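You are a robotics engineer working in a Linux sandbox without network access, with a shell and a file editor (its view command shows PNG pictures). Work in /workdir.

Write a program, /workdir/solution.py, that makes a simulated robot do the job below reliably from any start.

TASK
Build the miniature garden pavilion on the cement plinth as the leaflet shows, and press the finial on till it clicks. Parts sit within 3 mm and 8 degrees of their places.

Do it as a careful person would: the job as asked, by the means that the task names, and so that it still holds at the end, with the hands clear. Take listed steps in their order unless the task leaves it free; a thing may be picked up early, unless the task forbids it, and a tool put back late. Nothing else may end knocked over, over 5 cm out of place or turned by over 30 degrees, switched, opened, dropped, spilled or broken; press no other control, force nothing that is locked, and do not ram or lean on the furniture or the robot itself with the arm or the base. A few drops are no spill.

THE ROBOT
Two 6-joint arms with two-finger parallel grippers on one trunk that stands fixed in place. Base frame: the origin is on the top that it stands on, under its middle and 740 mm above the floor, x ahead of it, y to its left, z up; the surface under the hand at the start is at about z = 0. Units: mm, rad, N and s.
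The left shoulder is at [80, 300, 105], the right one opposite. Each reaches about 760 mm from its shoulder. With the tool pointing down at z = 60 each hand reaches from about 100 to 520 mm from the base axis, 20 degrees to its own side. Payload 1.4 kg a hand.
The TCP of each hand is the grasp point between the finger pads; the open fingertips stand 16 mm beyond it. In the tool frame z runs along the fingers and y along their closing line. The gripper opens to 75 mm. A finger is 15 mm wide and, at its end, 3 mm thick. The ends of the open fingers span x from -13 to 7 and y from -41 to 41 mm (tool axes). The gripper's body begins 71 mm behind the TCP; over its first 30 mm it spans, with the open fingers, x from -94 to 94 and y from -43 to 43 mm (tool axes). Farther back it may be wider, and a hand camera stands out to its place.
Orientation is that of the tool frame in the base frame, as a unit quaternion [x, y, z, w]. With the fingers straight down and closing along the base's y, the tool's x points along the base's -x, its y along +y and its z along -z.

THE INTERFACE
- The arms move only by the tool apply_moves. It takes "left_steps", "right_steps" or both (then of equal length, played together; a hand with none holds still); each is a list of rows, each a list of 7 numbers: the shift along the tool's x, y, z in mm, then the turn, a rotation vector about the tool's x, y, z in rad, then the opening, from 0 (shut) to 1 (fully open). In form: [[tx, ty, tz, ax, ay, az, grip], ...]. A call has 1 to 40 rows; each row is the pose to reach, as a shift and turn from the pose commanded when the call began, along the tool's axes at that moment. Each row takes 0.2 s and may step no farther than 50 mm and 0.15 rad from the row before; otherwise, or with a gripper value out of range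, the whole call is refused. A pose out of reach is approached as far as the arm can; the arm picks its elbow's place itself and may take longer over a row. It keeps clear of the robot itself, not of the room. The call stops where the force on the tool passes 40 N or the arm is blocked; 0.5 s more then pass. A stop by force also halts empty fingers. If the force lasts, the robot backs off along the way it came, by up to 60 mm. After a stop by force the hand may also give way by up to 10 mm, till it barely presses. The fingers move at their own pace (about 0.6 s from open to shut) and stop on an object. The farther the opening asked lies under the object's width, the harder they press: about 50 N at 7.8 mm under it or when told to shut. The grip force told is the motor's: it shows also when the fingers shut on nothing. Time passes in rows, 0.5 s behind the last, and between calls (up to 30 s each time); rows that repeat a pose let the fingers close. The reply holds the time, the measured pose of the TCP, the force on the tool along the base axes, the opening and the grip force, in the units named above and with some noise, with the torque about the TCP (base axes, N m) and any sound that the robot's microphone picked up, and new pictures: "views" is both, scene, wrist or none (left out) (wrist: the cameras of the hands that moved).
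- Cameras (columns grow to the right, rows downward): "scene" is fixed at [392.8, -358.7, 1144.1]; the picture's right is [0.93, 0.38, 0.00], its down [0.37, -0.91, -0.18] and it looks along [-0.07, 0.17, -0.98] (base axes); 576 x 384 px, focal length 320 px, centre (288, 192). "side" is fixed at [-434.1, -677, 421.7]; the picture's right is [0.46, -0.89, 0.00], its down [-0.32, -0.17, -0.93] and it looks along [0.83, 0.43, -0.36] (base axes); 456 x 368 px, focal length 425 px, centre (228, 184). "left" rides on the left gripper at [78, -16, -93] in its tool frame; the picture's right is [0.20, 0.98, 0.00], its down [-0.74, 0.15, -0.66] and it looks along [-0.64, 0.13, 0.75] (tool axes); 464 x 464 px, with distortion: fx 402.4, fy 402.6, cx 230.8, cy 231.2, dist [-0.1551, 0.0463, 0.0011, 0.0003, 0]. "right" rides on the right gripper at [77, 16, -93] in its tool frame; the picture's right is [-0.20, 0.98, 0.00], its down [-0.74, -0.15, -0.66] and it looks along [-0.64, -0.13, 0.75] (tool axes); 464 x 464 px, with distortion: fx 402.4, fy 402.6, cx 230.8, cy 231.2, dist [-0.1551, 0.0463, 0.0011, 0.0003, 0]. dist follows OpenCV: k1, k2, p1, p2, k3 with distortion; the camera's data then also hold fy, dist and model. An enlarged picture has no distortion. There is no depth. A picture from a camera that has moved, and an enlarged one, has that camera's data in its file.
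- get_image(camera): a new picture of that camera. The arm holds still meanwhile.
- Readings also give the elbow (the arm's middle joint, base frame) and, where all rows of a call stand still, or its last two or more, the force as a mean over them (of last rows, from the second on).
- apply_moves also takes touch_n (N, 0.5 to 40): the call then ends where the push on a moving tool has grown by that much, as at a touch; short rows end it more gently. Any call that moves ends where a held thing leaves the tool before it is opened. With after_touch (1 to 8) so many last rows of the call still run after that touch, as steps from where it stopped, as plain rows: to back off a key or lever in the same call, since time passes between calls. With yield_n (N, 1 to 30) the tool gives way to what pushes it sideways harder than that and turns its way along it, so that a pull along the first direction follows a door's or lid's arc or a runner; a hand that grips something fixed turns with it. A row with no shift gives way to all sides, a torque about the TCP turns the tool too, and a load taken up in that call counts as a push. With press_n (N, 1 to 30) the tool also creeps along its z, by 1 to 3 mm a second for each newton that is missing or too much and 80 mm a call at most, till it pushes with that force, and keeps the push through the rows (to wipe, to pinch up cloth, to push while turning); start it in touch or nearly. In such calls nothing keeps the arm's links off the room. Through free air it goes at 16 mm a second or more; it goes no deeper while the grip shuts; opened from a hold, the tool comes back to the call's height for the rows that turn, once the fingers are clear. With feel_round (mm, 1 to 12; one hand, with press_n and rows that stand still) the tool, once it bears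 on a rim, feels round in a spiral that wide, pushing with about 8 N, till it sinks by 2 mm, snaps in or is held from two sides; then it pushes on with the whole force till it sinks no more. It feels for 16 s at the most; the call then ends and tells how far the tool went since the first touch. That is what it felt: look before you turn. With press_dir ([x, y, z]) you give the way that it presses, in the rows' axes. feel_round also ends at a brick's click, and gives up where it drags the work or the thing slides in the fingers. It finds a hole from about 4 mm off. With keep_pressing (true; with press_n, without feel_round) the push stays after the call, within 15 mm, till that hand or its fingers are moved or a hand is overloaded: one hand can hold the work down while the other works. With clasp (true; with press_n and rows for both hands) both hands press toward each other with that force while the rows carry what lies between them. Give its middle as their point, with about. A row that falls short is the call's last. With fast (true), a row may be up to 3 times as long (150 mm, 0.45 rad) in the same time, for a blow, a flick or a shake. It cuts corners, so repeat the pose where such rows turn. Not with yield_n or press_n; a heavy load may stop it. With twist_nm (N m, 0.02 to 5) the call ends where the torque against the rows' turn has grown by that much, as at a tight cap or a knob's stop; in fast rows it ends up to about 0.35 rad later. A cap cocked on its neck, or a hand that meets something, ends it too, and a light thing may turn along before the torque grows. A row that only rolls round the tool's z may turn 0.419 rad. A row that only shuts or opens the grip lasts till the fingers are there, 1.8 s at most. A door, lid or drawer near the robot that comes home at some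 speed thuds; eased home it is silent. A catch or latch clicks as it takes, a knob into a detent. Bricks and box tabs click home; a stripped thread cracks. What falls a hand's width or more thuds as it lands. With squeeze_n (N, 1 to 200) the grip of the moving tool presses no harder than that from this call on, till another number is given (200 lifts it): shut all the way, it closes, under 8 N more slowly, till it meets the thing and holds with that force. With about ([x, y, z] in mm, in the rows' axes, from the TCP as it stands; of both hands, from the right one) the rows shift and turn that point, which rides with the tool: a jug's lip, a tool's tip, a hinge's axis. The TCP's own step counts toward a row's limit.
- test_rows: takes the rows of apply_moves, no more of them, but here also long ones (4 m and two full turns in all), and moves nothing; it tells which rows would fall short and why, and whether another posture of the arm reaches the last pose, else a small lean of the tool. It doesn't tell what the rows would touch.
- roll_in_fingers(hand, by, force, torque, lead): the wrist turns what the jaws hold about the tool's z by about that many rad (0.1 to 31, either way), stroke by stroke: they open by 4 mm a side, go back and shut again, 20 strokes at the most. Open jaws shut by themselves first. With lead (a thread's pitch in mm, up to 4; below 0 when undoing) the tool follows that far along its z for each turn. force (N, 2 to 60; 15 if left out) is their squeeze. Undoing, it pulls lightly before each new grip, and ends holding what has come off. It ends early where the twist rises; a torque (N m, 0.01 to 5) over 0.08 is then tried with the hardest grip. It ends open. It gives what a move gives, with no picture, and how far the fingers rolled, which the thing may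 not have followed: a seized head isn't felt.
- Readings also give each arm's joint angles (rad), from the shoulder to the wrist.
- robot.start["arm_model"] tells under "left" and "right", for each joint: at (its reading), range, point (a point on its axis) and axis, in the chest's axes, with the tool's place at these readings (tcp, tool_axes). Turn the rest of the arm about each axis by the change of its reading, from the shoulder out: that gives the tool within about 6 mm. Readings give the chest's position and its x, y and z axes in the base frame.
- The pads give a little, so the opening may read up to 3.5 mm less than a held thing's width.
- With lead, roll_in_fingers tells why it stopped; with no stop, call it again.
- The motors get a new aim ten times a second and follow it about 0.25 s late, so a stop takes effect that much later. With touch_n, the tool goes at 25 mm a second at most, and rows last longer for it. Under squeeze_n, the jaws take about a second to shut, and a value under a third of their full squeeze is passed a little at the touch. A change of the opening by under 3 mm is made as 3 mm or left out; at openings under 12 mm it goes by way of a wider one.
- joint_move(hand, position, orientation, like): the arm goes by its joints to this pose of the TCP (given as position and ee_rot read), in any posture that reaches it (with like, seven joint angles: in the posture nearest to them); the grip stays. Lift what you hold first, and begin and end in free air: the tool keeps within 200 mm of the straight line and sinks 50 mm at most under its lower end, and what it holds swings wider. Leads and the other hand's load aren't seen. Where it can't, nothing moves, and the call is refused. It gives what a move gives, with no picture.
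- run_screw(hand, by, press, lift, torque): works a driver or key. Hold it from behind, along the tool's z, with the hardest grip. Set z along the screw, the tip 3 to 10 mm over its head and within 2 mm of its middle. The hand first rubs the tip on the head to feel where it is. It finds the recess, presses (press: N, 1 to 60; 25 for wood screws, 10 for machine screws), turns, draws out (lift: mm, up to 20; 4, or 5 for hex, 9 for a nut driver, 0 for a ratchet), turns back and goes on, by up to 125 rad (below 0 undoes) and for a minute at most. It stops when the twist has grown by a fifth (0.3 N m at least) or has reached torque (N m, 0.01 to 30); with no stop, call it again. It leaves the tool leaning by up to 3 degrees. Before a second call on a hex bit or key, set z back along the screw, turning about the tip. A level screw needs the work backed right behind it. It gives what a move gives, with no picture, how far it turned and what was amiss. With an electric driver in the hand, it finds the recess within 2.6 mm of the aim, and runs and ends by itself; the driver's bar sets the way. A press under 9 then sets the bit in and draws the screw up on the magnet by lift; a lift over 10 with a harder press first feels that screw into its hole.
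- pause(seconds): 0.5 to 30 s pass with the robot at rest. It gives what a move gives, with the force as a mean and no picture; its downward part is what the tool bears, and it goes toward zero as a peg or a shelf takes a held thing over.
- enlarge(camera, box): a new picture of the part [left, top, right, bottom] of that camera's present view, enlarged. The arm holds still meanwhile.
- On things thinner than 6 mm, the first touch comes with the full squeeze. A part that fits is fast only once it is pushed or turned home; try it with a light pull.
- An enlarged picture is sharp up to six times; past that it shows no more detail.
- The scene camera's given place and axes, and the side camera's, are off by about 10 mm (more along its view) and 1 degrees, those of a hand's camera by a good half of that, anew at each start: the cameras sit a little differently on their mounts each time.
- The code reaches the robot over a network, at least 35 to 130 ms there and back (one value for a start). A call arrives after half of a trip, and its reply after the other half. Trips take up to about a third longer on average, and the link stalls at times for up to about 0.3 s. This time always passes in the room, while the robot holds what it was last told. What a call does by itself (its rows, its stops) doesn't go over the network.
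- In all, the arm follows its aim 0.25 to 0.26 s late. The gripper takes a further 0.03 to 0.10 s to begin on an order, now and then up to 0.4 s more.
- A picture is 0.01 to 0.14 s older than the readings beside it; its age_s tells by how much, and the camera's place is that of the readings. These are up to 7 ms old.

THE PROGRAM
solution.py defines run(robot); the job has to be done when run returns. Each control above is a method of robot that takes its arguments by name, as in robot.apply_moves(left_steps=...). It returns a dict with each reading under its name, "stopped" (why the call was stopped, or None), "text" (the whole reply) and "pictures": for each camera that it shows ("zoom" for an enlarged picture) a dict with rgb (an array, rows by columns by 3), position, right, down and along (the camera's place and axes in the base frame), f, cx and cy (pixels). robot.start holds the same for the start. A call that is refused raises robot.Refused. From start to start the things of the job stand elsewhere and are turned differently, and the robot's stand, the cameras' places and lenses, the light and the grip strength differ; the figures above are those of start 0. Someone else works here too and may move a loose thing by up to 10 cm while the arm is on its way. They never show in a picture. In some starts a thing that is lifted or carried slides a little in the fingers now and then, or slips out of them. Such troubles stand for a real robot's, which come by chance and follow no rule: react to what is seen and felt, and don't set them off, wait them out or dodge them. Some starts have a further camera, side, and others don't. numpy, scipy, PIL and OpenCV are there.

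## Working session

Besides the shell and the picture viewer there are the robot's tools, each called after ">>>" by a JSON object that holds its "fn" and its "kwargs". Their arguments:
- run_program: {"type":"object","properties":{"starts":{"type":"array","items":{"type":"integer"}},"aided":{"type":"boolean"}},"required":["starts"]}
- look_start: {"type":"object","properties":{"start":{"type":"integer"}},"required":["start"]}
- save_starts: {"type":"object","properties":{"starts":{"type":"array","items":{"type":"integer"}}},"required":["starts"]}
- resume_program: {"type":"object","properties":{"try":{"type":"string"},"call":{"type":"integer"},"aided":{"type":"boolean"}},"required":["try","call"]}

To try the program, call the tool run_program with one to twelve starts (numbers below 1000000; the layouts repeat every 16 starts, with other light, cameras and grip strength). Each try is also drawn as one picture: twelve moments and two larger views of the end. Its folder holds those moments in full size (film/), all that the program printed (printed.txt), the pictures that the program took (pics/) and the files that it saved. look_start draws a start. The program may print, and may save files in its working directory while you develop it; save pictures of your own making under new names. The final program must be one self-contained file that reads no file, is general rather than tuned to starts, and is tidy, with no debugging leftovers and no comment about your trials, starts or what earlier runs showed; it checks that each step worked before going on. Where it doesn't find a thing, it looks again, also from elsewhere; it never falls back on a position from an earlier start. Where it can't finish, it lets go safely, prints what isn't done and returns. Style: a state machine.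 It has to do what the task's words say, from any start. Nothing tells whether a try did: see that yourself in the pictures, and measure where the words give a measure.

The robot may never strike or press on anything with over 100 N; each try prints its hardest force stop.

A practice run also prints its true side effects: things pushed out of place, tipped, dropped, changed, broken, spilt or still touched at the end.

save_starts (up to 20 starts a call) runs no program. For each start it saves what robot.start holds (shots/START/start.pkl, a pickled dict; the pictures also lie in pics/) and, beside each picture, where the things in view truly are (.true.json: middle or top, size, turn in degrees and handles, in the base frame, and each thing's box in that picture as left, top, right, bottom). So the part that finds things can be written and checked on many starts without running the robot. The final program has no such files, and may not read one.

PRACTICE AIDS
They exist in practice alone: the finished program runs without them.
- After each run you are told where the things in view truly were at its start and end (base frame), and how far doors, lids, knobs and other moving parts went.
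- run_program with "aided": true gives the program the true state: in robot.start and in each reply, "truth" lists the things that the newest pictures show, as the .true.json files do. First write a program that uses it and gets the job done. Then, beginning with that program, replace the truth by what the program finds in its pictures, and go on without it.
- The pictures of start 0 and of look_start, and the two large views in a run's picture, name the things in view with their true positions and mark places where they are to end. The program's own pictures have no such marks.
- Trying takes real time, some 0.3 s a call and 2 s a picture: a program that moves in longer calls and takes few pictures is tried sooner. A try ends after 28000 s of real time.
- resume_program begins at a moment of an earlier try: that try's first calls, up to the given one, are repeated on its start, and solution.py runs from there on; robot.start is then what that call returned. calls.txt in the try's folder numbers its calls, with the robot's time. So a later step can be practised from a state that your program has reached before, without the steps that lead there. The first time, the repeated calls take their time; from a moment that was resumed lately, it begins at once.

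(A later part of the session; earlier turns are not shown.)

```bash
cd /workdir && cat src/60_world.py
```

```text
# ----------------------------------------------------------------------------
# The things on the table: keeping track of them, and finding them anew.
# ----------------------------------------------------------------------------

def level_grid(low, high, cell, z):
    return np.stack(np.meshgrid(np.arange(low[0], high[0], cell), np.arange(low[1], high[1], cell), z, indexing="ij"), -1)[:, :, 0]


def on_top(T, shift, degrees, play=0.1):
    """The covariance of a pose T that is unsure along the top, and by play against it."""
    return in_axes(T[:3, :3], spread((shift, shift, play), (play, play, degrees)))


def about_pads(T, covariance):
    """A covariance given at the finger pads along the tool's axes, for a thing with the pose T in the tool."""
    A = adjoint(inverse(T) @ pose(p=PAD))
    return A @ covariance @ A.T


class World:
    """loaded: whether the posts and panels have been placed in the holder; snug: whether a part lies so awkwardly
    that the arms make do with less room than usual."""
    REACH = np.array([(-100.0, -900.0), (900.0, 900.0)])
    MAST = Shape().block(circle(40, n=12), 0, 900).block(circle(62, n=12), 0, 45)
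    ARM_BASE = Shape().block(square(90, -20), 0, 110).block(rectangle(80, 210, -35), 0, 12)

    def __init__(self, robot):
        self.robot, self.belief, self.sounds = robot, Belief(), []
        self.arms = [Arm(robot, self.belief, side, self.sounds) for side in ("left", "right")]
        first = robot.start["pictures"]["scene"]
        self.scene = Camera(self.belief, None, told_pose(first), spread((7, 7, 13), 0.8), first)
        self.leaflet, self.plinth, self.rack = [Thing(self.belief, kind) for kind in (LEAFLET, PLINTH, RACK)]
        self.parts = [Thing(self.belief, place.kind) for step in LEAFLET_STEPS for place in step]
        self.things = [self.leaflet, self.plinth, self.rack] + sorted(self.parts, key=lambda part: -part.shape.radius)
        self.fixtures = [(self.MAST, np.eye(4))] + [(self.ARM_BASE, flat_pose(*arm.chain.base[:2])) for arm in self.arms]
        self.overview, self.loaded, self.snug = None, False, False

    @property
    def clicked(self):
        """Whether the finial was heard to click on, and not to pop off again."""
        return bool(self.sounds) and self.sounds[-1] != "pop"

    @property
    def pick_play(self):
        """By how much the fingers open wider than what they are to take."""
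        return 9 if self.snug else PICK_PLAY

    def lift(self, part):
        """How far the hand moves straight down to a part, and up with it."""
        return part.sunk + (CLEAR if self.snug else 4)

    def held(self, thing):
        return any(arm.held is thing for arm in self.arms)

    def top(self):
        """The corners of the table top, as far as it shows or things stand on it."""
        if self.overview is None:
            return self.REACH
        grid = level_grid(*self.REACH, 10, 0)
        blue = cv2.morphologyEx(self.overview.at(self.overview.mask(TOP), grid), cv2.MORPH_OPEN, np.ones((7, 7))) > 0.5
        corners = [carry(thing.T, thing.shape.corners) for thing in self.things if thing.known]
        points = np.vstack([grid[blue], *corners, *(each - 100 * Y for each in corners)])
        return np.array([points.min(0)[:2], points.max(0)[:2]])

    def other(self, arm):
        return next(each for each in self.arms if each is not arm)

    def room(self, arm, without=(), extra=(), now=False):
        """What this arm has to keep clear of, with the other one at home. Walls bound the top ahead and to the right.
        now: with both arms where they are, and free to leave from there."""
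        bodies = [(thing.shape, thing.T) for thing in self.things if thing.known and not self.held(thing) and thing not in without]
        other, ((_, right), (far, left)) = self.other(arm), self.top()
        spheres = other.balls(other.q if now else other.HOME)
        if now and other.held:
            spheres = np.vstack([spheres, carry(other.held.T, other.held.shape.skin[:15])])
        room = Room(self.fixtures + bodies + list(extra), [(-380, right + 30), (far, left + 150)], spheres, 95 if self.snug else 130)
        if now:
            room.cramped = np.maximum(10 - room.measure(arm, arm.q, arm.opening, arm.load())[1], 0)
        return room

    def ground(self, points):
        """How high the top, or the plinth or the holder on it, is under these points."""
        heights = np.zeros(points.shape[:-1])
        for support in self.plinth, self.rack:
            local = carry(inverse(support.T), points)
            for corners in support.shape.solids * support.known:
                inside = ((local > corners.min(0)) & (local < corners.max(0)))[..., :2].all(-1)
                heights = np.maximum(heights, inside * corners[:, 2].max())
        return heights

    def headroom(self, thing):
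        return self.room(self.arms[0], without=[thing]).headroom(carry(thing.T, thing.shape.skin))

    def side_views(self, arm, things):
        """Postures in which the other hand's camera sees these things well and from another side than this arm's, the best first."""
        idle, point = self.other(arm), things[-1].middle
        covers = [(thing.shape, thing.T, -0.12) for thing in self.things if thing.known] + [(*cover, 2) for cover in arm.covers()]

        def merit(q):
            tool = idle.tool_at(q)
            camera, shown = tool @ idle.camera.local, 0
            for thing in things:
                skin = thing.shape.skin
                points = carry(thing.T, skin[skin[:, 2] < 45][:100] if thing is things[-1] else skin[:100])
                seen = carry(inverse(camera), points)
                hidden = [(np.abs(seen[:, :2]) > 0.6 * seen[:, 2:]).any(1)]
                for shape, T, halo in covers + [(gripper_shape(round(FULL_GAP)), tool, 5)]:
                    hidden.append(shape.hides(carry(inverse(T), points), carry(inverse(T), camera[:3, 3]), halo))
                shown += np.sqrt(1 - np.any(hidden, 0).mean()) * (1 if thing is things[-1] else 1 / (len(things) - 1))
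            ray = unit(camera[:3, 3] - point)
            return 6 * shown - length(camera[:3, 3] - point) / 300 - 1.5 * (ray @ unit(arm.camera.T[:3, 3] - point)) ** 2 - ray[2] ** 2

        room, usual = self.room(idle, now=True), self.room(idle, now=True)
        for room.apart in 185, 155, 130:
            postures = sorted(viewpoints(idle, room, point, 280, 700, 40, aslant=True), key=merit, reverse=True)
            yield from (q for q in postures[:6] if route(idle, usual, q) is not None)

    def seat(self, place):
        """A place's pose in the room, going by where the parts that hold it there have come to stand."""
        holders = [part for part in self.parts if part.place and part.kind is place.on
                   and length((part.place.T - place.T)[:2, 3]) < 75]
        if not holders:
            return self.plinth.T @ place.T
        marks = [(0, 0, 90)] if place.on is POST else at_height(CORNERS, place.T[2, 3] - holders[0].place.T[2, 3])
        ideal = np.vstack([carry(part.place.T, marks) for part in holders])
        real = np.vstack([carry(part.local, marks) for part in holders])
        a, b = [(points - points.mean(0))[:, :2] @ [1, 1j] for points in (ideal, real)]
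        middle = ideal.mean(0) + np.clip((real - ideal).mean(0), [-3, -3, -0.5], [3, 3, 1.2])
        fitted = flat_pose(*middle, np.angle(b @ a.conj())) @ flat_pose(*-ideal.mean(0))
        return self.plinth.T @ fitted @ place.T

    def sits(self, part, place):
        """Whether a part is down in its seat, which leaves it no play to the sides."""
        off = gap(nearest_equal(part.kind, self.seat(place), part.T), part.T)
        return part.known and length(off[:2]) < 4.5 and abs(off[2]) < (5 if part.kind is FINIAL else 2.7) and length(off[3:]) < 4.5 * DEG

    def sight(self, thing, view, covered=True):
        """The thing as it is expected in the view, with all that may hide it."""
        back, beside, before = inverse(view.camera.T), [], []
        for other in self.things * covered:
            in_line = Balls(other.middle[None], other.shape.radius).hides(thing.middle[None], view.camera.T[:3, 3], thing.shape.radius)
            if other is thing or not other.known or not in_line[0]:
                continue
            if self.held(thing) or self.held(other):
                before.append((other.shape, back @ other.T, 0.5))
            else:
                beside.append((other.shape, inverse(thing.T) @ other.T, -0.12))
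        for arm in self.arms:
            if view.camera is arm.camera:
                before.append((gripper_shape(round(arm.gap)), back @ arm.tool.T, 0.8))
            elif view.camera is self.scene:
                before.append((Balls(arm.balls(arm.q), 45), back, 0))
            elif thing is arm.held:
                beside += [(shape, inverse(thing.T) @ T, 1) for shape, T in arm.covers()]
            else:
                before += [(shape, back @ T, 2) for shape, T in arm.covers()]
        return Sight(view, thing.shape, back @ thing.T, thing.covariance(view.camera), beside, before)

    def take_in(self, frame, sight):
        noise = 0.08 + 0.22 * length(sight.T[:3, 3]) / min(sight.view.f, 900) + 4 * (frame is self.leaflet)
        floor = spread(noise, max(noise / sight.shape.radius / DEG, 0.06))
        ray = (sight.shape.middle - inverse(sight.T)[:3, 3]) / sight.shape.radius
        if self.held(frame) and frame.parent is sight.view.camera.parent:
            floor += about_pads(frame.local, spread(0, Y * length(ray) ** 2 / 5))
            floor[:3, :3] += np.outer(ray, ray) * max(length(ray) / 3, 1) ** 2
        else:
            floor[:3, :3] += np.outer(ray, ray) / 16
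        self.belief.learn(frame, sight.view.camera, sight.T, sight.information, sight.pull, floor)

    def doubts(self, thing, view):
        """How a thing may have been disturbed since it was last seen. Each entry: the covariance of that,
        the merit under which the expected pose is doubted, and the merit that another pose has to reach."""
        if self.held(thing):
            play = about_pads(thing.local, spread((4, 0.4, 4), (1.5, 7, 1.5)))
            own, watched = thing.parent is view.camera.parent, thing.witness is not view.camera
            return [(play, 0.8, 0.55 if own else 0.7)] * (not (own and watched)) + [(5 * play, 0.45, 0.62)]
        if thing.parent is None:
            return [(on_top(thing.T, 8, 5), 0.8, 0.55)]
        if thing.astray:
            return [(spread(3, (5, 5, 15)), 0.8, 0.55)]
        return [(spread((1, 1, 2.5), (2.5, 2.5, 1)), 0.55 if thing.parent is self.rack else 0.75, 0.55)]

    def observe(self, thing, view):
        """Learns from the view. True: the thing is there; False: it is not; None: the view can't tell."""
        sight, colour = self.sight(thing, view), thing.kind.colour
        if sight.sample() < 14:
            return None
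        in_sight, added = sight.shares(colour)[0], spread(0, 0)
        sight.search()
        there = sight.is_of(colour) or sight.merit > 0.47 and len(sight.points) > 80
        if thing.place:
            open_to_doubt = in_sight > 0.3 and thing.kind is not POST
        else:
            open_to_doubt = in_sight > 0.3 or len(sight.points) > 100 or thing not in (self.plinth, self.rack)
        for play, enough, least in self.doubts(thing, view) * bool(open_to_doubt):
            if sight.merit < enough:
                wide = Sight(view, thing.shape, sight.expected, thing.covariance(view.camera) + play, sight.beside, sight.before).search()
                if wide.merit > max(sight.merit + 0.12, least) and wide.evidence > sight.evidence and wide.is_of(colour):
                    sight, added, there = wide, play, True
        if there:
            thing.loosen(added)
            self.take_in(thing, sight)
            thing.witness, thing.missed = view.camera, 0
            return True
        thing.missed += in_sight > 0.25
        return False if in_sight > 0.25 else None

    def observe_fingers(self, arm, view):
        """Learns how the camera sits on the hand."""
        sight = Sight(view, gripper_shape(round(arm.gap, 1)), inverse(arm.camera.local), arm.tool.covariance(arm.camera))
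        if sight.search().merit > 0.5:
            self.take_in(arm.tool, sight)

    def spots(self, kind, view):
        """Where the view shows a patch of this kind's colour and size that nothing else accounts for."""
        mask, back = view.mask(kind.colour).copy(), inverse(view.camera.T)
        taken = [carry(thing.T, thing.shape.corners) for thing in self.things
                 if thing.known and (thing is self.leaflet or thing.kind.colour.is_like(kind.colour))]
        taken += [carry(T, solid) for shape, T in self.fixtures for solid in shape.solids if solid[:, 2].max() < 200]
        disc = at_height(circle(52, n=12), 0) @ back[:3, :3]
        taken += [ball + disc for arm in self.arms if view.camera is not arm.camera for ball in arm.balls(arm.q)]
        for corners in taken:
            if (carry(back, corners)[:, 2] > 10).all():
                outline = cv2.convexHull(view.project(carry(back, corners)).astype(np.int32))
                cv2.polylines(cv2.fillConvexPoly(mask, outline, 0), [outline], True, 0, 4)
        cell = max(kind.shape.radius / 8, 2.5)
        grid = level_grid(*(self.top() + (0 if kind is LEAFLET else [[25], [-25]])), cell, min(kind.shape.middle[2], 15))
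        grid[..., 2] += self.ground(grid)
        level, size = view.at(mask, grid), kind.shape.radius / cell
        score = np.subtract(*(cv2.GaussianBlur(level, (0, 0), size * k, borderType=cv2.BORDER_CONSTANT) for k in (0.65, 1.2)))
        peaks = (score == cv2.dilate(score, np.ones((int(size) + 2,) * 2))) & (score > max(0.015, 0.2 * score.max()))
        return grid[peaks][np.argsort(-score[peaks])[:6]]

    def close_up(self, view, point, radius):
        """A sharper view of something that shows too small in the scene camera's."""
        seen = carry(inverse(view.camera.T), point)
        if view.camera is not self.scene or radius * view.f / seen[2] > 40:
            return view
        box = box_around(self.robot.start["pictures"]["scene"], seen, 0)
        return View(self.robot.enlarge(camera="scene", box=box)["pictures"]["zoom"], self.scene)

    def raised(self, thing, T):
        """Whether a part at T lies on the plinth or the holder, or against them."""
        return thing in self.parts and self.ground(carry(T, thing.shape.skin)).any()

    def trial(self, thing, view, T, covariance, count, draws):
        """Searches for a thing near the pose T; returns how sure it is to be there, and the sight."""
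        thing.reset(None, T, covariance)
        sight = self.sight(thing, view).search(count, draws)
        in_sight, coloured = sight.shares(thing.kind.colour)
        apart = max(sight.apartness(thing.kind.colour) / 0.5, 0.85 * self.raised(thing, T))
        return sight.merit * min(1, len(sight.points) / 25, in_sight / 0.5, coloured / 0.4, apart), sight

    def find(self, thing, whole, rests, either_way=False, least=0.5):
        """Searches all of a view for a thing that lies in one of these ways. First it tries where the thing may have
        fallen, and with either_way where it is believed to lie, as it is and turned end for end."""
        kind, radius = thing.kind, thing.shape.radius
        self.lose(thing)
        last, last_yaw = (thing.parent, thing.local, thing.covariance(thing.parent)), yaw_of(thing.T)
        believed = [thing.T, flat_pose(*thing.middle, np.pi) @ pose(p=-thing.middle) @ thing.T] * either_way
        tried = [self.trial(thing, whole, T, on_top(T, 5, 5, 1), 2, 40) for T in believed]
        tried += [self.trial(thing, self.close_up(whole, T[:3, 3], radius), T, spread(6, 8), 4, 120) for T in thing.fallen]
        spots = list(self.spots(kind, whole))
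        for T in thing.fallen[-1:]:
            near = carry(T, kind.shape.middle) + at_height(np.vstack([(0, 0), circle(24, n=6), circle(46, n=11)]), 0)
            spots += [(x, y, z) for (x, y, _), z in zip(near, self.ground(near)) if z]
        for spot in map(np.array, spots):
            if any(merit > 0.75 for merit, _ in tried):
                break
            view, guesses = self.close_up(whole, spot, radius), []
            for rest in rests:
                for yaw in kind.yaws(rest, last_yaw):
                    T = flat_pose(*spot[:2], self.ground(spot[None])[0], yaw) @ rest
                    thing.reset(None, T, on_top(T, 2 + radius / 5, 6))
                    guesses += [(score, view.camera.T @ T) for score, T in self.sight(thing, view, False).guesses(1)]
            for _, T in sorted(guesses, key=lambda each: -each[0])[:5]:
                tried.append(self.trial(thing, view, T, on_top(T, 2 + radius / 40, 5, 6 if self.raised(thing, T) else 1), 1, 12))
        merit, sight = max(tried, key=lambda each: each[0], default=(0, None))
        if merit <= least:
            thing.reset(*last)
            return False
        self.adopt(thing, sight)
        return True

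    def adopt(self, thing, sight):
        """Takes a loose thing to be where a sight has it."""
        T = sight.view.camera.T @ sight.T
        if self.raised(thing, T):
            support = min(self.plinth, self.rack, key=lambda support: length(support.middle - T[:3, 3]))
            thing.reset(support, inverse(support.T) @ T, spread(4, 6))
            thing.known, thing.sunk = True, max(-self.headroom(thing), 0)
        else:
            self.lay(thing, T, 100, 30)
        self.take_in(thing, sight)
        thing.astray = thing.parent is not None

    def reversals(self, part, view):
        """The best sights of a part as it is believed to lie, and after half a turn about each of its axes."""
        middle, slides = part.shape.middle, pose(p=Z * np.linspace(-1, 1, 7)[:, None] * part.shape.radius / 4)
        poses = [part.T @ pose(turn(np.pi * axis), middle) @ pose(p=-middle) @ slides for axis in (0 * X, X, Y, Z)]
        return [max((self.trial(part, view, T, spread(2, 2), 1, 8)[1] for T in each), key=lambda sight: sight.evidence) for each in poses]

    def lay(self, thing, T, shift, degrees):
        """Takes a thing to lie on the top, in the way that is nearest to T."""
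        T, rest = max(((equal, rest) for equal in thing.kind.equals(T) for rest in thing.kind.rests), key=lambda pair: pair[0][2, :3] @ pair[1][2, :3])
        T = flat_pose(*carry(T, thing.shape.middle)[:2], 0, yaw_of(T @ inverse(rest))) @ rest
        thing.reset(None, T, on_top(T, shift, degrees, 0.1 if lean_of(rest) < 0.1 else 0.7))
        thing.known, thing.sunk = True, 0

    def lose(self, thing):
        thing.known, thing.place = False, None

    def let_fall(self, part, place):
        """Takes a part to have fallen from where it last was: straight down, or into its place if that was under it."""
        self.lose(part)
        below = shifted(part.T, -Z * max(self.headroom(part), 0))
        seats = [nearest_equal(part.kind, self.seat(place), below)] if place else []
        part.fallen = [seat for seat in seats if length((seat - below)[:2, 3]) < 15] + [below]
        part.reset(None, below, spread(6, 8))
        part.vague = True

    def review(self, view):
        """Checks all that lies loose. The plinth and the holder, which may be covered, count as moved only if they show elsewhere."""
        for thing in self.things:
            if thing.known and thing.parent is None and self.observe(thing, view) is False:
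                self.lose(thing)
                if thing in (self.plinth, self.rack):
                    self.find(thing, view, thing.kind.rests)
                    thing.known = True

    def find_missing(self, view):
        """Searches a view for all that is missing, first in the slot that it was last seen in; returns whether everything is known then."""
        for thing in self.things:
            if not thing.known and thing.parent is not None:
                thing.known = bool(self.observe(thing, view))
            if not thing.known and (self.loaded or thing.kind not in (POST, SCREEN, RAILING)):
                rests = thing.kind.rests[::-1] if thing.kind is FINIAL else thing.kind.rests
                self.find(thing, view, rests if thing.fallen else rests[:1])
                if not (thing.known or thing.fallen) and self.loaded and rests[1:]:
                    self.find(thing, view, rests[1:], least=0.5 if thing.kind is FINIAL else 0.65)
                if thing is self.rack and thing.known and not self.loaded:
                    self.load_rack(view)
        return all(thing.known for thing in self.things)

    def load_rack(self, view):
        """Takes the posts and panels to stand in the holder, which is turned the way that shows them."""
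        def redness(T):
            return sum(view.at(view.mask(RED), carry(T @ slot.T, POST.shape.skin)).mean() for slot in RACK_SLOTS if slot.kind is POST)

        T = max(RACK.equals(self.rack.T), key=redness)
        self.rack.reset(None, T, on_top(T, 20, 3))
        self.observe(self.rack, view)
        for slot in RACK_SLOTS:
            part = next(part for part in self.parts if part.kind is slot.kind and not part.known)
            part.reset(self.rack, slot.T, spread((0.6, 0.6, 0.3), (0.6, 0.6, 0.5)))
            part.known, part.sunk = True, slot.depth
        self.loaded = True

    def scene_view(self):
        """The scene camera's picture, enlarged piece by piece where it shows the table."""
        whole = self.robot.get_image(camera="scene")["pictures"]["scene"]
        view, tiles = View(whole, self.scene), []
        pixels = view.project(carry(inverse(self.scene.T), level_grid(*self.top(), 20, 30))).reshape(-1, 2)
        step = view.size // 3
        for corner in np.unique(pixels[view.contains(pixels)] // step, axis=0) * step:
            box = np.r_[np.maximum(corner - 3, 0), np.minimum(corner + step + 3, view.size)]
            tiles.append(self.robot.enlarge(camera="scene", box=box.astype(int).tolist())["pictures"]["zoom"])
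        return View(mosaic(whole, tiles, 3), self.scene)
```

```bash
cd /workdir && ls runs | tail -12; cat dev/spy.py; grep -n "screen" runs/047_start131/dev.txt | head -5; wc -l runs/047_start131/dev.txt
```

```text
043_start125
044_start120
045_start123
046_start117
047_start130
047_start131
047_start133
047_start136
047_start137
047_start138
047_start139
047_start140


# ---- development only: logs, overlays, checkpoints ----
import re,pickle,time,traceback,os,glob
_LOG=open('dev.txt','w');_N=[0];_T0=time.time();_SEEN=[];_U=[0];_C=[0];_LAST=[None];_SIGHTS=[]
def _say(*a): __import__("builtins").print(f'{time.time()-_T0:4.0f}',*a,file=_LOG,flush=True)
def _rss(): return f'rss {__import__("resource").getrusage(0).ru_maxrss//1024}'
def _r(v,n=1): return ' '.join(f'{x:.{n}f}' for x in np.ravel(v)).join('()')
def _g(d): return _r(np.r_[d[:3],d[3:]/DEG])
def _wrap(cls,name,after=None,before=None):
    if not hasattr(cls,name): return
    f=getattr(cls,name)
    def g(s,*a,**k):
        c=before(s,*a,**k) if before else None
        r=f(s,*a,**k)
        if after: after(s,r,c,*a,**k)
        return r
    g.__name__=name;setattr(cls,name,g)
def _flush():
    if not _SEEN: return
    v=_SEEN[0][0].view;k=1.5 if v.size[0]<500 else 1;im=cv2.resize(v.rgb[:,:,::-1].copy(),None,fx=k,fy=k,interpolation=cv2.INTER_CUBIC)
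    for s,col in _SEEN:
        s=Sight(s.view,s.shape,s.T,s.covariance,s.beside,s.before)
        if s.sample(3/k):
            p=np.clip(np.round((s.pixels()+.5)*k-.5),0,np.array(im.shape[1::-1])-1).astype(int);im[p[:,1],p[:,0]]=col
    cv2.imwrite(f'v{v.n:03d}.jpg',im,[1,88]);_SEEN.clear()
def _mark(s,col):
    if _SEEN and _SEEN[0][0].view is not s.view: _flush()
    _SEEN.append((s,col))
def _vinit(s,r,c,*a):
    _N[0]+=1;s.n=_N[0]
    if _KEEP and s.size[0]<600: cv2.imwrite(f'r{s.n:03d}.jpg',s.rgb[:,:,::-1],[1,97,cv2.IMWRITE_JPEG_SAMPLING_FACTOR,cv2.IMWRITE_JPEG_SAMPLING_FACTOR_444])
_KEEP=True
_wrap(View,'__init__',_vinit)
def _pic(a,v,c,*x,**k):
    d=gap(a.chain.forward(c),a.chain.forward(a.q))
    if length(d[:3])>.8: _say('     picture moved',_g(d))
    v.arm=dict(side=a.side,q=a.q,aim=a.aim,held=a.held and a.held.kind.name,mount=a.told_mount,F=a.reply[a.side+'_contact_force'],gap=a.gap)
_wrap(Arm,'picture',_pic,lambda a,*x,**k:a.q)
def _srch(s,r,c,*a): _LAST[0]=s
_wrap(Sight,'search',_srch)
def _note(name,s,ok): _SIGHTS.append(dict(name=name,ok=ok,n=s.view.n,f=s.view.f,centre=s.view.centre,T=s.T,expected=s.expected,cov=s.covariance,beside=list(s.beside),before=list(s.before),merit=s.merit,camera=s.view.camera.T,info=s.information,pull=s.pull,arm=getattr(s.view,'arm',None)))
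def _took(w,r,c,f,s):
    name=getattr(getattr(f,'kind',0),'name','fingers');_note(name,s,True)
    _mark(s,(0,255,0));_say(f'    v{s.view.n}',name,f'm{s.merit:.2f} n{len(s.points)} s{s.strain:.0f}',_g(gap(s.expected,s.T)))
_wrap(World,'take_in',_took)
def _obs(w,r,c,t,v,*a):
    if r is not True and _LAST[0] is not c: s=_LAST[0];_note(t.kind.name,s,False);_mark(s,(255,0,255));_say(f'    v{v.n}',t.kind.name,r,f'm{s.merit:.2f} n{len(s.points)}',_r(s.shares(t.kind.colour),2))
_wrap(World,'observe',_obs,lambda w,t,v,*a:_LAST[0])
_wrap(World,'find',lambda w,r,c,t,v,*a,**k:_say('   find',t.kind.name,r,_r(t.middle) if r else '',f'yaw {yaw_of(t.T)/DEG:.0f} lean {lean_of(t.T)/DEG:.0f}' if r else ''))
def _registry():
    R={}
    for n,k in globals().items():
        if isinstance(k,Kind):
            R[n]=k;R[n+'.shape']=k.shape
            for i,g in enumerate(grasps_of(k)): R[f'{n}.g{i}']=g
        elif isinstance(k,Colour): R[n]=k
    for i,g in enumerate(BULB_GRASPS): R[f'bulb{i}']=g
    for i,p in enumerate(p for s in LEAFLET_STEPS for p in s): R[f'place{i}']=p
    return R
_REG=_registry();_IDS={id(v):k for k,v in _REG.items()}
class _P(pickle.Pickler):
    def persistent_id(s,o):
        if isinstance(o,_Robot): return 'robot'
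        if isinstance(o,View): return 'none'
        if isinstance(o,type) and o.__module__==Job.__module__: return 'class:'+o.__name__
        return _IDS.get(id(o))
    def reducer_override(s,o):
        if not isinstance(o,type) and type(o).__module__==Job.__module__ and hasattr(o,'__dict__') and not callable(o):
            import copyreg
            return copyreg._reconstructor,(type(o),object,None),{k:({a:b for a,b in v.items() if a!='pictures'} if k=='reply' else v) for k,v in o.__dict__.items()}
        return NotImplemented
class _Un(pickle.Unpickler):
    def persistent_load(s,p): return s.robot if p=='robot' else None if p=='none' else globals()[p[6:]] if p.startswith('class:') else _REG.get(p)
def _state(n):
    def f(s,*a):
        _say(f'[{n}] t={max(x.reply["t"] for x in s.world.arms):.0f} call={_C[0]}',_rss())
        if n in _STATES:
            with open(f'ck{_C[0]:04d}_{n}.pkl','wb') as o: _P(o).dump((s,_N[0],s.robot.first,s.world.top()))
    return f
_STATES='trace fold_arms survey sweep calibrate choose pick bring set_down check press recover put_away report hook pull judge_plinth'.split()
for _n in _STATES: _wrap(Job,_n,None,_state(_n))
def _chosen(s,r,c):
    e=s.errand
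    if e and r.__name__ in('pick','bring','set_down'): _say('  errand',e.part.kind.name,e.arm.side,'tilt',e.grasp.tilt,'hold',_r(carry(e.grasp.T,PAD)),'cost',round(e.cost,1),'drop',e.drop,'place',_r(e.place.T[:3,3]) if e.place else None)
_wrap(Job,'choose',_chosen)
def _jp(s,r,c):
    e=s.errand
    if s.origin is not None: _say('  plinth',_g(gap(s.origin,s.world.plinth.T@PLINTH_MIDDLE)),'goal',s.stand is not None and _g(gap(s.origin,s.stand)),e and (e.arm.side,_r(e.socket),_r(e.way@s.origin[:3,:3]),round(lean_of(e.pick)/DEG)))
_wrap(Job,'judge_plinth',_jp)
_wrap(Job,'post_watcher',lambda s,r,c:_say('  watcher',s.watcher and _r(s.watcher.camera.T[:3,3]-s.errand.part.middle,0),'own',_r(s.errand.arm.camera.T[:3,3]-s.errand.part.middle,0)))
_wrap(Arm,'lean',lambda a,r,c,p,f:_say('     lean',_r(f),'lag',_r((a.aim-a.q)/DEG),'tool',_r(a.tool.T[:3,3]),_F(a)))
_wrap(Arm,'strive',lambda a,r,c,g:_say('     strive',_r(a.tool_at(g)[:3,3]-a.tool.T[:3,3]),_F(a)))
_print=print
def print(*a,**k):
    _print(*a,**k)
    if not k: _say('>>',*a)
_wrap(Job,'calibrate',lambda s,r,c:_say('  offsets',_r(s.errand.arm.joints.terms/DEG,2),'stand',_g(gap(np.eye(4),s.errand.arm.stand.local)),'hand',_g(gap(np.eye(4),s.errand.arm.hand.local)),'mount',_g(gap(s.errand.arm.told_mount,s.errand.arm.camera.local))))
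def _F(arm): return 'F'+_r(arm.reply[arm.side+'_contact_force'])
def _where(n): return lambda s,r,c:_say(f'  {n} ->{r.__name__} call={_C[0]}',_g(gap(s.over_rim(0),s.errand.part.T)),_F(s.errand.arm),f'runups {_U[0]-c} aim {_r(s.aim.offset@s.over_rim(0)[:2,:2])}' if n=='hover' else '')
for _n in 'hover dip seek sink'.split(): _wrap(Job,_n,_where(_n),lambda s:_U[0])
def _ru(a,r,c,goal,*x): _U[0]+=1;_say('     runup',_r((a.q-goal)/DEG,2),_r(a.tool.T[:3,3]-a.tool_at(goal)[:3,3]))
_wrap(Arm,'run_up',_ru)
_wrap(Job,'reach',lambda s,r,c:_say('  around',_g(s.pad_offset()),'runups',_U[0]-c),lambda s:_U[0])
_wrap(Job,'check',lambda s,r,c:_say('  checked',_g(gap(s.errand.place.T,s.errand.part.local)),'at',_r(s.errand.part.middle)))
_wrap(Arm,'grip',lambda a,r,c,o,*x:_say('  grip',o,a.gap))
class _Robot:
    def __init__(s,r): s.r=r;s.start=r.start;s.first=r.start;s.Refused=r.Refused
    def __getattr__(s,n):
        f=getattr(s.r,n)
        def g(**k):
            r=f(**k);_C[0]+=1
            extra={a:b for a,b in r.items() if a not in s.start and a not in('truth','taken','stopped','stops so far') and not a.endswith(('mean force',)) and not any(w in a for w in('joints allow','of its own','stopped in'))}
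            if re.search('sound|click|thud|hear',r.get('text','')): _say('  SOUND',[l for l in r['text'].split('\n') if re.search('sound|click|thud|hear',l)])
            if n!='test_rows' and (r.get('stopped') or extra): _say('  !!',n,r.get('stopped'),extra)
            return r
        return g
def _dump():
    for s in _SIGHTS:
        for k in 'beside','before': s[k]=[(_IDS.get(id(a)) or (a.solids if isinstance(a,Shape) else (a.centres,a.radius)),T,h) for a,T,h in s[k]]
    pickle.dump(_SIGHTS,open('sights.pkl','wb'))
def _resumed(robot):
    """The job of the checkpoint named in /workdir/resume.txt, and the state to go on with."""
    def when(name):
        u=_Un(open(name,'rb'));u.robot=robot;return abs(max(a.reply['t'] for a in u.load()[0].world.arms)-robot.start['t'])
    name=min(open('/workdir/resume.txt').read().split(),key=when);u=_Un(open(name,'rb'));u.robot=robot
    job,_N[0],robot.first,top=u.load();robot.start=robot.first;_C[0]=int(name.split('ck')[-1][:4]);state=name.split('ck')[-1][5:-4]
    job.world.top=lambda:top;_IDS[id(job.world.top)]='none'
    for a in job.world.arms: a.__dict__.setdefault("angles",a.q)
    new=Job(robot)
    for a,b in [(job.world.scene,new.world.scene)]+[(a.camera,b.camera) for a,b in zip(job.world.arms,new.world.arms)]: a.cast=b.cast
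    for a,b in [(job,new),(job.world,new.world),*zip(job.world.arms,new.world.arms)]:
        for k,v in b.__dict__.items(): a.__dict__.setdefault(k,v)
    return job,state
def run(robot):
    spy=_Robot(robot)
    if robot.start['t']>0:
        job,state=_resumed(spy)
        job.fold_arms=(lambda:_probe(job)) if '_probe' in globals() else getattr(job,state);_IDS[id(job.fold_arms)]='none'
    else: job=Job(spy);pickle.dump({k:v for k,v in robot.start.items() if k!='pictures'},open('start.pkl','wb'))
    try: job.run()
    except Exception: _say(traceback.format_exc());raise
    finally: _flush();_dump();_say('END',_C[0],'calls',job.tries,'tries',_rss())
_wrap(World,'reversals',lambda w,r,c,p,v:_say(f'    v{v.n} reversals',[f'{s.evidence:.0f}/{s.merit:.2f}' for s in r]))
_wrap(Job,'examine',None,_state('examine'))
811: 634   errand lattice screen left tilt 30 hold (0.0 0.0 58.0) cost 7.3 drop 0 place (0.0 50.0 30.0)
816: 638     v275 lattice screen m0.83 n92 s0 (0.0 0.2 0.1 0.2 0.1 -0.1)
818: 639     v276 lattice screen m0.86 n105 s1 (-0.2 -0.1 -0.0 -0.1 -0.1 0.2)
820: 640     v277 lattice screen m0.83 n142 s1 (-0.2 -0.2 -0.3 -0.1 0.0 -0.0)
823: 643     v278 lattice screen m0.86 n133 s2 (1.0 0.3 0.2 0.1 -0.3 -0.1)
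2694 runs/047_start131/dev.txt
```

```bash
cd /workdir && cat src/25_parts.py && cat src/70_plan.py
```

```text
# ----------------------------------------------------------------------------
# The kit, and the leaflet's steps. Each thing's origin is under its middle;
# the plinth's is under the middle of the posts, with the step toward -y.
# ----------------------------------------------------------------------------

CORNERS = square(100)
TIER = 30.0


def plinth_shape():
    shape = Shape().block(rectangle(164, 194, 0, -15), 0, 14.5).block(square(136), 14.5, TIER)
    for x, y in CORNERS:
        shape.rim(square(17, x, y), TIER)
    for radius, x, y in (8.6, -29, -14), (8.6, 29, -14), (10.6, 0, 4):
        shape.rim(circle(radius, x, y), TIER)
    return shape.rim(rectangle(47.6, 33.2, 0, -87.2), 14.5)


def step_shape():
    shape = Shape().filler(rectangle(46, 32), 0, 12).filler(rectangle(46, 18, 0, 7), 12, 20)
    profile = np.array([(-16, 1), (-16, 12), (-2, 12), (-2, 20), (16, 20), (16, 1), (-16, 1)])
    ends = [np.c_[np.full(len(profile), x), profile] for x in (-23, 23)]
    shape.lines += list(zip(*ends))[:-1]
    return shape.stroke(ends[0]).stroke(ends[1])


def post_shape():
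    shape = Shape().block(square(16), 1, 12, top=False, sides=False).filler(square(14), 0, 1).filler(square(8), 12, 88)
    for x, y in square(2):
        shape.filler(square(5.5, 5.25 * x, 5.25 * y), 12, 91)
        shape.stroke(np.array([(8 * x, 8 * y, 1), (8 * x, 8 * y, 91)]))
        shape.stroke(np.array([(8 * x, 0, 12), (8 * x, 2.5 * y, 12), (8 * x, 2.5 * y, 91), (8 * x, 8 * y, 91),
                               (2.5 * x, 8 * y, 91), (2.5 * x, 8 * y, 12), (0, 8 * y, 12)]))
    return shape.lathe([(3.3, 88), (3.3, 98), (1.7, 100)], [2])


def frame_shape():
    shape = Shape()
    for width in 118, 84:
        shape.rim(square(width), 0).rim(square(width), 12)
        shape.lines += list(zip(at_height(square(width), 0), at_height(square(width), 12)))
    for side in -50.5, 50.5:
        shape.filler(rectangle(118, 17, 0, side), 0, 12).filler(rectangle(17, 118, side, 0), 0, 12)
    for x, y in CORNERS:
        shape.rim(circle(4, x, y, 16), 12)
    return shape


def large_roof_shape():
    shape = Shape().block(square(82.8), 2, 8, top=False).filler(square(79), 0, 2).block(square(156), 8, 12)
    shape.loft(square(156), 12, square(90), 22, False, False, False).loft(square(90), 22, square(30), 41, False, False, False)
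    return shape.block(square(30), 41, 62.6, foot=False).filler(square(27.2), 62.6, 64)


def small_roof_shape():
    shape = Shape().block(square(86), 0, 4).loft(square(86), 4, square(17.6), 25.5, False, False, False)
    return shape.lathe([(8, 25.5), (8, 40), (2.37, 40), (2.37, 47.5), (1.1, 49)], [0, 1])


def finial_shape():
    return Shape().lathe([(7.5, 0), (7.5, 10.4), (4.4, 13.5), (6.5, 16.6), (0.7, 27)], [0, 1, 3])


def leaflet_shape():
    low, high = rectangle(420, 193), rectangle(420, 2, 0, 57)
    face = np.vstack([at_height(low[:2], 0), at_height(high[1::-1], 265), at_height(low[:1], 0)])
    return Shape().solid(at_height(low, 0), at_height(high, 265)).stroke(face)


class Colour:
    def __init__(self, hues, saturations, lights=(0, 256)):
        self.hues, self.saturations, self.lights = hues, saturations, lights

    def is_like(self, other):
        return all(a[0] < b[1] and b[0] < a[1] for a, b in ((self.hues, other.hues), (self.saturations, other.saturations)))

    def mask(self, view):
        hue, saturation, light = view.colours
        return (((hue - self.hues[0]) % 360 <= self.hues[1] - self.hues[0]) & (light > self.lights[0]) & (light < self.lights[1])
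                & (saturation >= self.saturations[0]) & (saturation <= self.saturations[1]))


TOP = Colour((197, 245), (0.12, 0.6), (0, 240))
GREY = Colour((0, 360), (0, 0.15), (65, 256))
GREEN = Colour((140, 197), (0.25, 9))
RED = Colour((-20, 40), (0.22, 9))
ORANGE = Colour((15, 46), (0.38, 9))
BROWN = Colour((0, 55), (0.11, 0.55))
PINE = Colour((45, 80), (0.18, 9))
GOLD = Colour((62, 100), (0.3, 9))


class Kind:
    """turns: how often it looks the same in a turn about z (ROUND: always).
    holds: where it can be pinched, as the first arguments of Grasp.
    lying: the turns, in degrees, that take it from upright to the other ways in which it lies still."""

    def __init__(self, name, shape, colour, turns, holds=(), lying=()):
        self.name, self.shape, self.colour, self.turns, self.holds = name, shape, colour, turns, holds
        self.rests = [shape.resting(turn(vector * DEG)) for vector in (0 * Z, *lying)]

    def equals(self, T):
        return T @ flat_pose(0, 0, 0, np.arange(self.turns) * 2 * np.pi / self.turns)

    def yaws(self, rest, last):
        """The turns on the top that are worth trying in a search, around the last one; the leaflet faces the robot."""
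        middle, half = (-90 * DEG, 45) if self is LEAFLET else (last, 180 / self.turns if lean_of(rest) < 0.1 else 180)
        return middle + np.arange(-half, half + 1, 15 if self.shape.radius < 60 else 7.5) * DEG


def nearest_equal(kind, T, near):
    """Of the poses in which a thing at T looks the same, the one that is turned least against near."""
    angle = yaw_of(inverse(T) @ near)
    step = 2 * np.pi / kind.turns
    return T @ flat_pose(0, 0, 0, angle if kind.turns == ROUND else round(angle / step) * step)


ROUND = 24
PLINTH = Kind("plinth", plinth_shape(), GREY, 1)
RACK = Kind("parts holder", Shape().block(rectangle(230, 130), 0, 18), PINE, 2)
LEAFLET = Kind("leaflet", leaflet_shape(), GREY, 1)
STEP = Kind("step block", step_shape(), GREY, 1,
            [(0, 7, z, way, 46, cost) for z, cost in ((12, 0), (15.5, 1)) for way in (90, -90)]
            + [(0, 1, 14, way, 46, 2) for way in (90, -90)]
            + [(0, y, z, way, width, cost) for y, z, width, cost in ((7, 17.5, 18, 2), (0, 8, 32, 1)) for way in (0, 180)],
            [-90 * X, 90 * X, 90 * Y, -90 * Y, 150 * X, 180 * X])
STOOL = Kind("drum stool", Shape().lathe([(7.1, 0), (7.85, 0.7), (7.85, 23.6), (7.1, 25)], [1, 2, 3]), GREEN, ROUND,
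             [(0, 0, 16, 0, 15.8, 0), (0, 0, 19.5, 0, 15.8, 0.7), (0, 0, 9, 90, 25, 4, 1)], [90 * Y])
TABLE = Kind("miniature table", Shape().lathe([(10, 0), (10, 28), (15.6, 28), (15.6, 37)], [0, 2, 3]), GREY, ROUND,
             [(0, 0, 30, 0, 31.2, 0), (0, 0, 33, 0, 31.2, 0.7), (0, 0, 8, 0, 20, 3), (0, 0, 14, 90, 38, 4, 1)], [79 * Y, 180 * Y])
POST = Kind("grooved post", post_shape(), RED, 4,
            [(0, 0, z, 0, 16, cost) for z, cost in ((42, 0.3), (58, 0), (76, 0.6))], [90 * Y])
SCREEN = Kind("lattice screen", Shape().block(rectangle(90.4, 4), 0, 70), PINE, 2,
              [(x, 0, z, 0, 4, abs(x) / 60 + cost) for x in (-26, 0, 26) for z, cost in ((24, 0.3), (42, 0), (58, 0.2))], [90 * X])
RAILING = Kind("low railing", Shape().block(rectangle(90.4, 4), 0, 32), PINE, 2,
               [(x, 0, z, 0, 4, abs(x) / 60 + cost) for x in (-26, 0, 26) for z, cost in ((21, 0), (25, 0.3))], [90 * X])
FRAME = Kind("beam frame", frame_shape(), BROWN, 4,
             [(0, y, z, 0, 17, cost) for y in (-50.5, 50.5) for z, cost in ((6, 0), (8, 0.4), (9.5, 1.5))])
LARGE_ROOF = Kind("large roof", large_roof_shape(), ORANGE, 4, [(0, 0, 50, 0, 30, 0), (0, 0, 54, 0, 30, 0.5)])
SMALL_ROOF = Kind("small roof", small_roof_shape(), ORANGE, 4,
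                  [(0, 0, z, way, 16, cost) for z, cost in ((32, 0), (35, 0.6)) for way in range(0, 90, 15)])
FINIAL = Kind("finial", finial_shape(), GOLD, ROUND, [(0, 0, 10, 0, 15, 0), (0, 0, 7.5, 90, 27, 2, 1), (0, 0, 7.5, -90, 27, 2, 1)], [97 * Y])


class Place:
    """A part's place; depth: how far it sinks from where it first meets its seat; on: the parts that make the seat."""

    def __init__(self, kind, x, y, z, depth, on=None, degrees=0):
        self.kind, self.T, self.depth, self.on = kind, flat_pose(x, y, z, degrees * DEG), depth, on


LEAFLET_STEPS = [
    [Place(STEP, 0, -87.2, 7, 7.5)],
    [Place(STOOL, -29, -14, 18, 12), Place(STOOL, 29, -14, 18, 12), Place(TABLE, 0, 4, 18, 12)],
    [Place(POST, x, y, 18, 12) for x, y in CORNERS],
    [Place(SCREEN, 0, 50, TIER, 80, POST)],
    [Place(RAILING, x, 0, TIER, 80, POST, 90) for x in (-50, 50)],
    [Place(FRAME, 0, 0, 110, 8, POST)],
    [Place(LARGE_ROOF, 0, 0, 114, 8, FRAME)],
    [Place(SMALL_ROOF, 0, 0, 171.5, 6.5, LARGE_ROOF)],
    [Place(FINIAL, 0, 0, 211.5, 9, SMALL_ROOF)],
]
RACK_SLOTS = ([Place(POST, x, -45, 6, 12) for x in (-90, -30, 30, 90)]
              + [Place(RAILING, x, 5, 6, 12) for x in (-55, 55)] + [Place(SCREEN, 0, 47, 6, 12)])


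# ----------------------------------------------------------------------------
# Choosing the hand and the grasp that take a part to its place.
# ----------------------------------------------------------------------------

LEEWAY_COSTS = np.inf, np.inf, 3, 1.5, 0.5, 0


class Errand:
    """One pick and one put. pick: the tool's pose in the part's frame; put: the part's pose at the end.
    place: None for a stop on the table top. drop: how far the part is left to slide down by itself."""

    def __init__(self, cost, arm, part, grasp, pick, put, place=None, drop=0.0):
        self.cost, self.arm, self.part, self.grasp, self.place, self.drop = cost, arm, part, grasp, place, drop
        self.pick, self.put = inverse(part.T) @ pick, put @ inverse(grasp.T)


def pick_costs(world, arm, part):
    """For each grasp: what it costs to take the part by it, and the tool's pose for that.
    Close to the arm's own base, the robot is asked what it allows."""
    grasps = grasps_of(part.kind)
    if world.held(part):
        costs = np.where((grasps == nearest_grasp(part)) & (arm.held is part), 4.0, np.inf)
        return costs, np.array([part.T @ grasp.T for grasp in grasps])
    room = world.room(arm)
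    room.cramped[0] = 36
    costs, tools = grasp_costs(arm, room, part.kind, part.T, grasps, world.lift(part), world.pick_play)
    for k in np.flatnonzero(np.isfinite(costs)):
        q = arm.solve(tools[k])
        if room.measure(arm, q, FULL_GAP)[1][0] < 16:
            costs[k] += LEEWAY_COSTS[arm.leeway(q)]
    return costs + [grasp.cost for grasp in grasps], tools


def nearest_grasp(part):
    """The grasp that is most like the way in which a held part sits in the fingers."""
    pads = pose(p=PAD)
    return min(grasps_of(part.kind), key=lambda grasp: length(gap(pads, part.local @ grasp.T @ pads) * [1, 1, 1, 40, 40, 40]))


def put_costs(world, arm, place, built=()):
    """For each grasp: what it costs to put a part in this place, the tool's pose there and the drop that is left."""
    options = []
    for drop in (0, 15, 30, 45, 60) if place.depth > 50 else (0, 4) if place.depth > 10 else (0,):
        T = shifted(world.seat(place), Z * drop)
        room = world.room(arm, extra=[(place.kind.shape, T)] + [(other.kind.shape, world.seat(other)) for other in built])
        costs, tools = grasp_costs(arm, room, place.kind, T, grasps_of(place.kind), place.depth + 5 - drop, PUT_PLAY)
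        options.append((costs + drop / 20 + 0.3 * (drop > 0), tools, np.full(len(costs), drop)))
    best = np.argmin([costs for costs, _, _ in options], 0)
    return [np.array(each)[best, np.arange(len(best))] for each in zip(*options)]


def hardest_first(world, places):
    """The place that would be hardest to reach once the others are filled."""
    def cost(place):
        others = [other for other in places if other is not place]
        return min(np.min(put_costs(world, arm, place, others)[0] + [grasp.cost for grasp in grasps_of(place.kind)]) for arm in world.arms)

    return max(places, key=cost) if len(places) > 1 else places[0]


def dislike(arm, grasps, shunned):
    """What each grasp costs for being like those that have failed."""
    return np.array([sum(3 / (1 + abs(grasp.tilt - other.tilt) / 10) for hand, other in shunned if hand is arm) for grasp in grasps])


def plan_press(world, place, finial, shunned):
    """The best errand that takes the finial on its pin by the bulb, where the fingers can't slide down it."""
    errands = []
    for arm in world.arms:
        costs, tools = grasp_costs(arm, world.room(arm), FINIAL, finial.T, BULB_GRASPS, 4, PICK_PLAY)
        costs += dislike(arm, BULB_GRASPS, shunned) + [grasp.cost for grasp in BULB_GRASPS]
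        errands += [Errand(cost, arm, finial, grasp, tool, tool, place) for cost, grasp, tool in zip(costs, BULB_GRASPS, tools)]
    return cheapest(errands)


def cheapest(errands):
    return min((errand for errand in errands if np.isfinite(errand.cost)), key=lambda errand: errand.cost, default=None)


def plan(world, place, parts, shunned):
    """The best errand that brings one of these parts to the place, or at least nearer to it; None if there is none."""
    grasps = grasps_of(place.kind)
    puts = {arm: put_costs(world, arm, place) for arm in world.arms}
    picks = {(arm, part): pick_costs(world, arm, part) for arm in world.arms for part in parts}
    errands = []
    for (arm, part), (costs, tools) in picks.items():
        if not world.held(part):
            costs += dislike(arm, grasps, shunned)
        total = costs + puts[arm][0] + 3 * world.held(part) * dislike(arm, grasps, shunned)
        k = total.argmin()
        errands.append(Errand(total[k], arm, part, grasps[k], tools[k], puts[arm][1][k], place, puts[arm][2][k]))
    best = min(errands, key=lambda errand: errand.cost)
    part = min(parts, key=lambda part: min(picks[arm, part][0].min() for arm in world.arms))
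    if best.cost > 13:
        errands += stopovers(world, part, {arm: picks[arm, part] for arm in world.arms}, puts)
    return cheapest(errands) or (plan_set_down(world, part) if world.snug or world.held(part) else None)


def plan_set_down(world, part):
    """The best errand that gets a part onto the open top, as nearly upright as may be."""
    return cheapest(stopovers(world, part, {arm: pick_costs(world, arm, part) for arm in world.arms}, {}))


def ways_down(world, part, anyhow):
    """The ways to set a part down, the cheapest first: (cost, pose at rest, pose in which it is let go).
    At a pinch it may be left to tip into its rest; anyhow: or to tumble as it hangs from upright fingers."""
    kind, ways = part.kind, []
    for rest in kind.rests if anyhow or kind is FINIAL or lean_of(part.T) > 0.5 else kind.rests[:1]:
        size = np.ptp(carry(rest, kind.shape.corners), axis=0)
        for axis in [0 * X] + [X, -X, Y, -Y] * world.snug:
            tipped = kind.shape.resting(turn(axis * np.arctan2(size[1::-1] @ axis[:2] ** 2, size[2]) / 2) @ rest[:3, :3])
            ways.append(((4 if anyhow else 1.3) * lean_of(rest) + length(axis), rest, tipped))
    if anyhow and world.held(part):
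        ways.append((12, *[kind.shape.resting(tool_axes(0, 0) @ part.local[:3, :3])] * 2))
    return sorted(ways, key=lambda way: way[0])


def stopovers(world, part, picks, puts):
    """Errands that set a part down on the top where it can be taken anew, by either hand, as puts need it if any are given."""
    kind, grasps, random = part.kind, grasps_of(part.kind), np.random.default_rng(int(max(arm.reply["t"] for arm in world.arms)))
    rooms = {arm: world.room(arm, without=[part]) for arm in world.arms}
    ring = at_height(np.vstack([circle(kind.shape.radius * k + 15) for k in (0, 0.5, 1)]), 6)
    spots = [flat_pose(*spot, 0, random.uniform(0, 2 * np.pi)) for spot in random.uniform(*(world.top() + [[130], [-130]]), (500, 2))]
    spots = [spot for spot in spots if rooms[world.arms[0]].freedom(carry(spot, ring), 0)]

    def best_grasp(T, costs, play):
        options = []
        for arm in world.arms:
            some = np.flatnonzero(np.isfinite(costs[arm]))
            there, tools = grasp_costs(arm, rooms[arm], kind, T, grasps[some], CLEAR, play)
            options += [(costs[arm][k] + cost, arm, k, tool) for k, cost, tool in zip(some, there, tools)]
        return min(options, key=lambda option: option[0], default=(np.inf,))

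    def by_way_of(rest, tipped):
        for count, spot in enumerate(spots):
            cost, *way = best_grasp(spot @ tipped, {arm: picks[arm][0] for arm in world.arms}, PUT_PLAY)
            if puts and np.isfinite(cost):
                cost += best_grasp(spot @ rest, {arm: puts[arm][0] + [grasp.cost for grasp in grasps] for arm in puts}, PICK_PLAY)[0]
            if np.isfinite(cost):
                yield cost + 2 + 8 * (kind in (SCREEN, RAILING)), *way
            elif count > (40 if world.snug else 150):
                return

    errands = []
    for extra, *poses in ways_down(world, part, not puts):
        for cost, arm, k, tool in islice(by_way_of(*poses), 20 * (len(errands) <= 20)):
            errands.append(Errand(cost + extra, arm, part, grasps[k], picks[arm][1][k], tool))
    return errands
```

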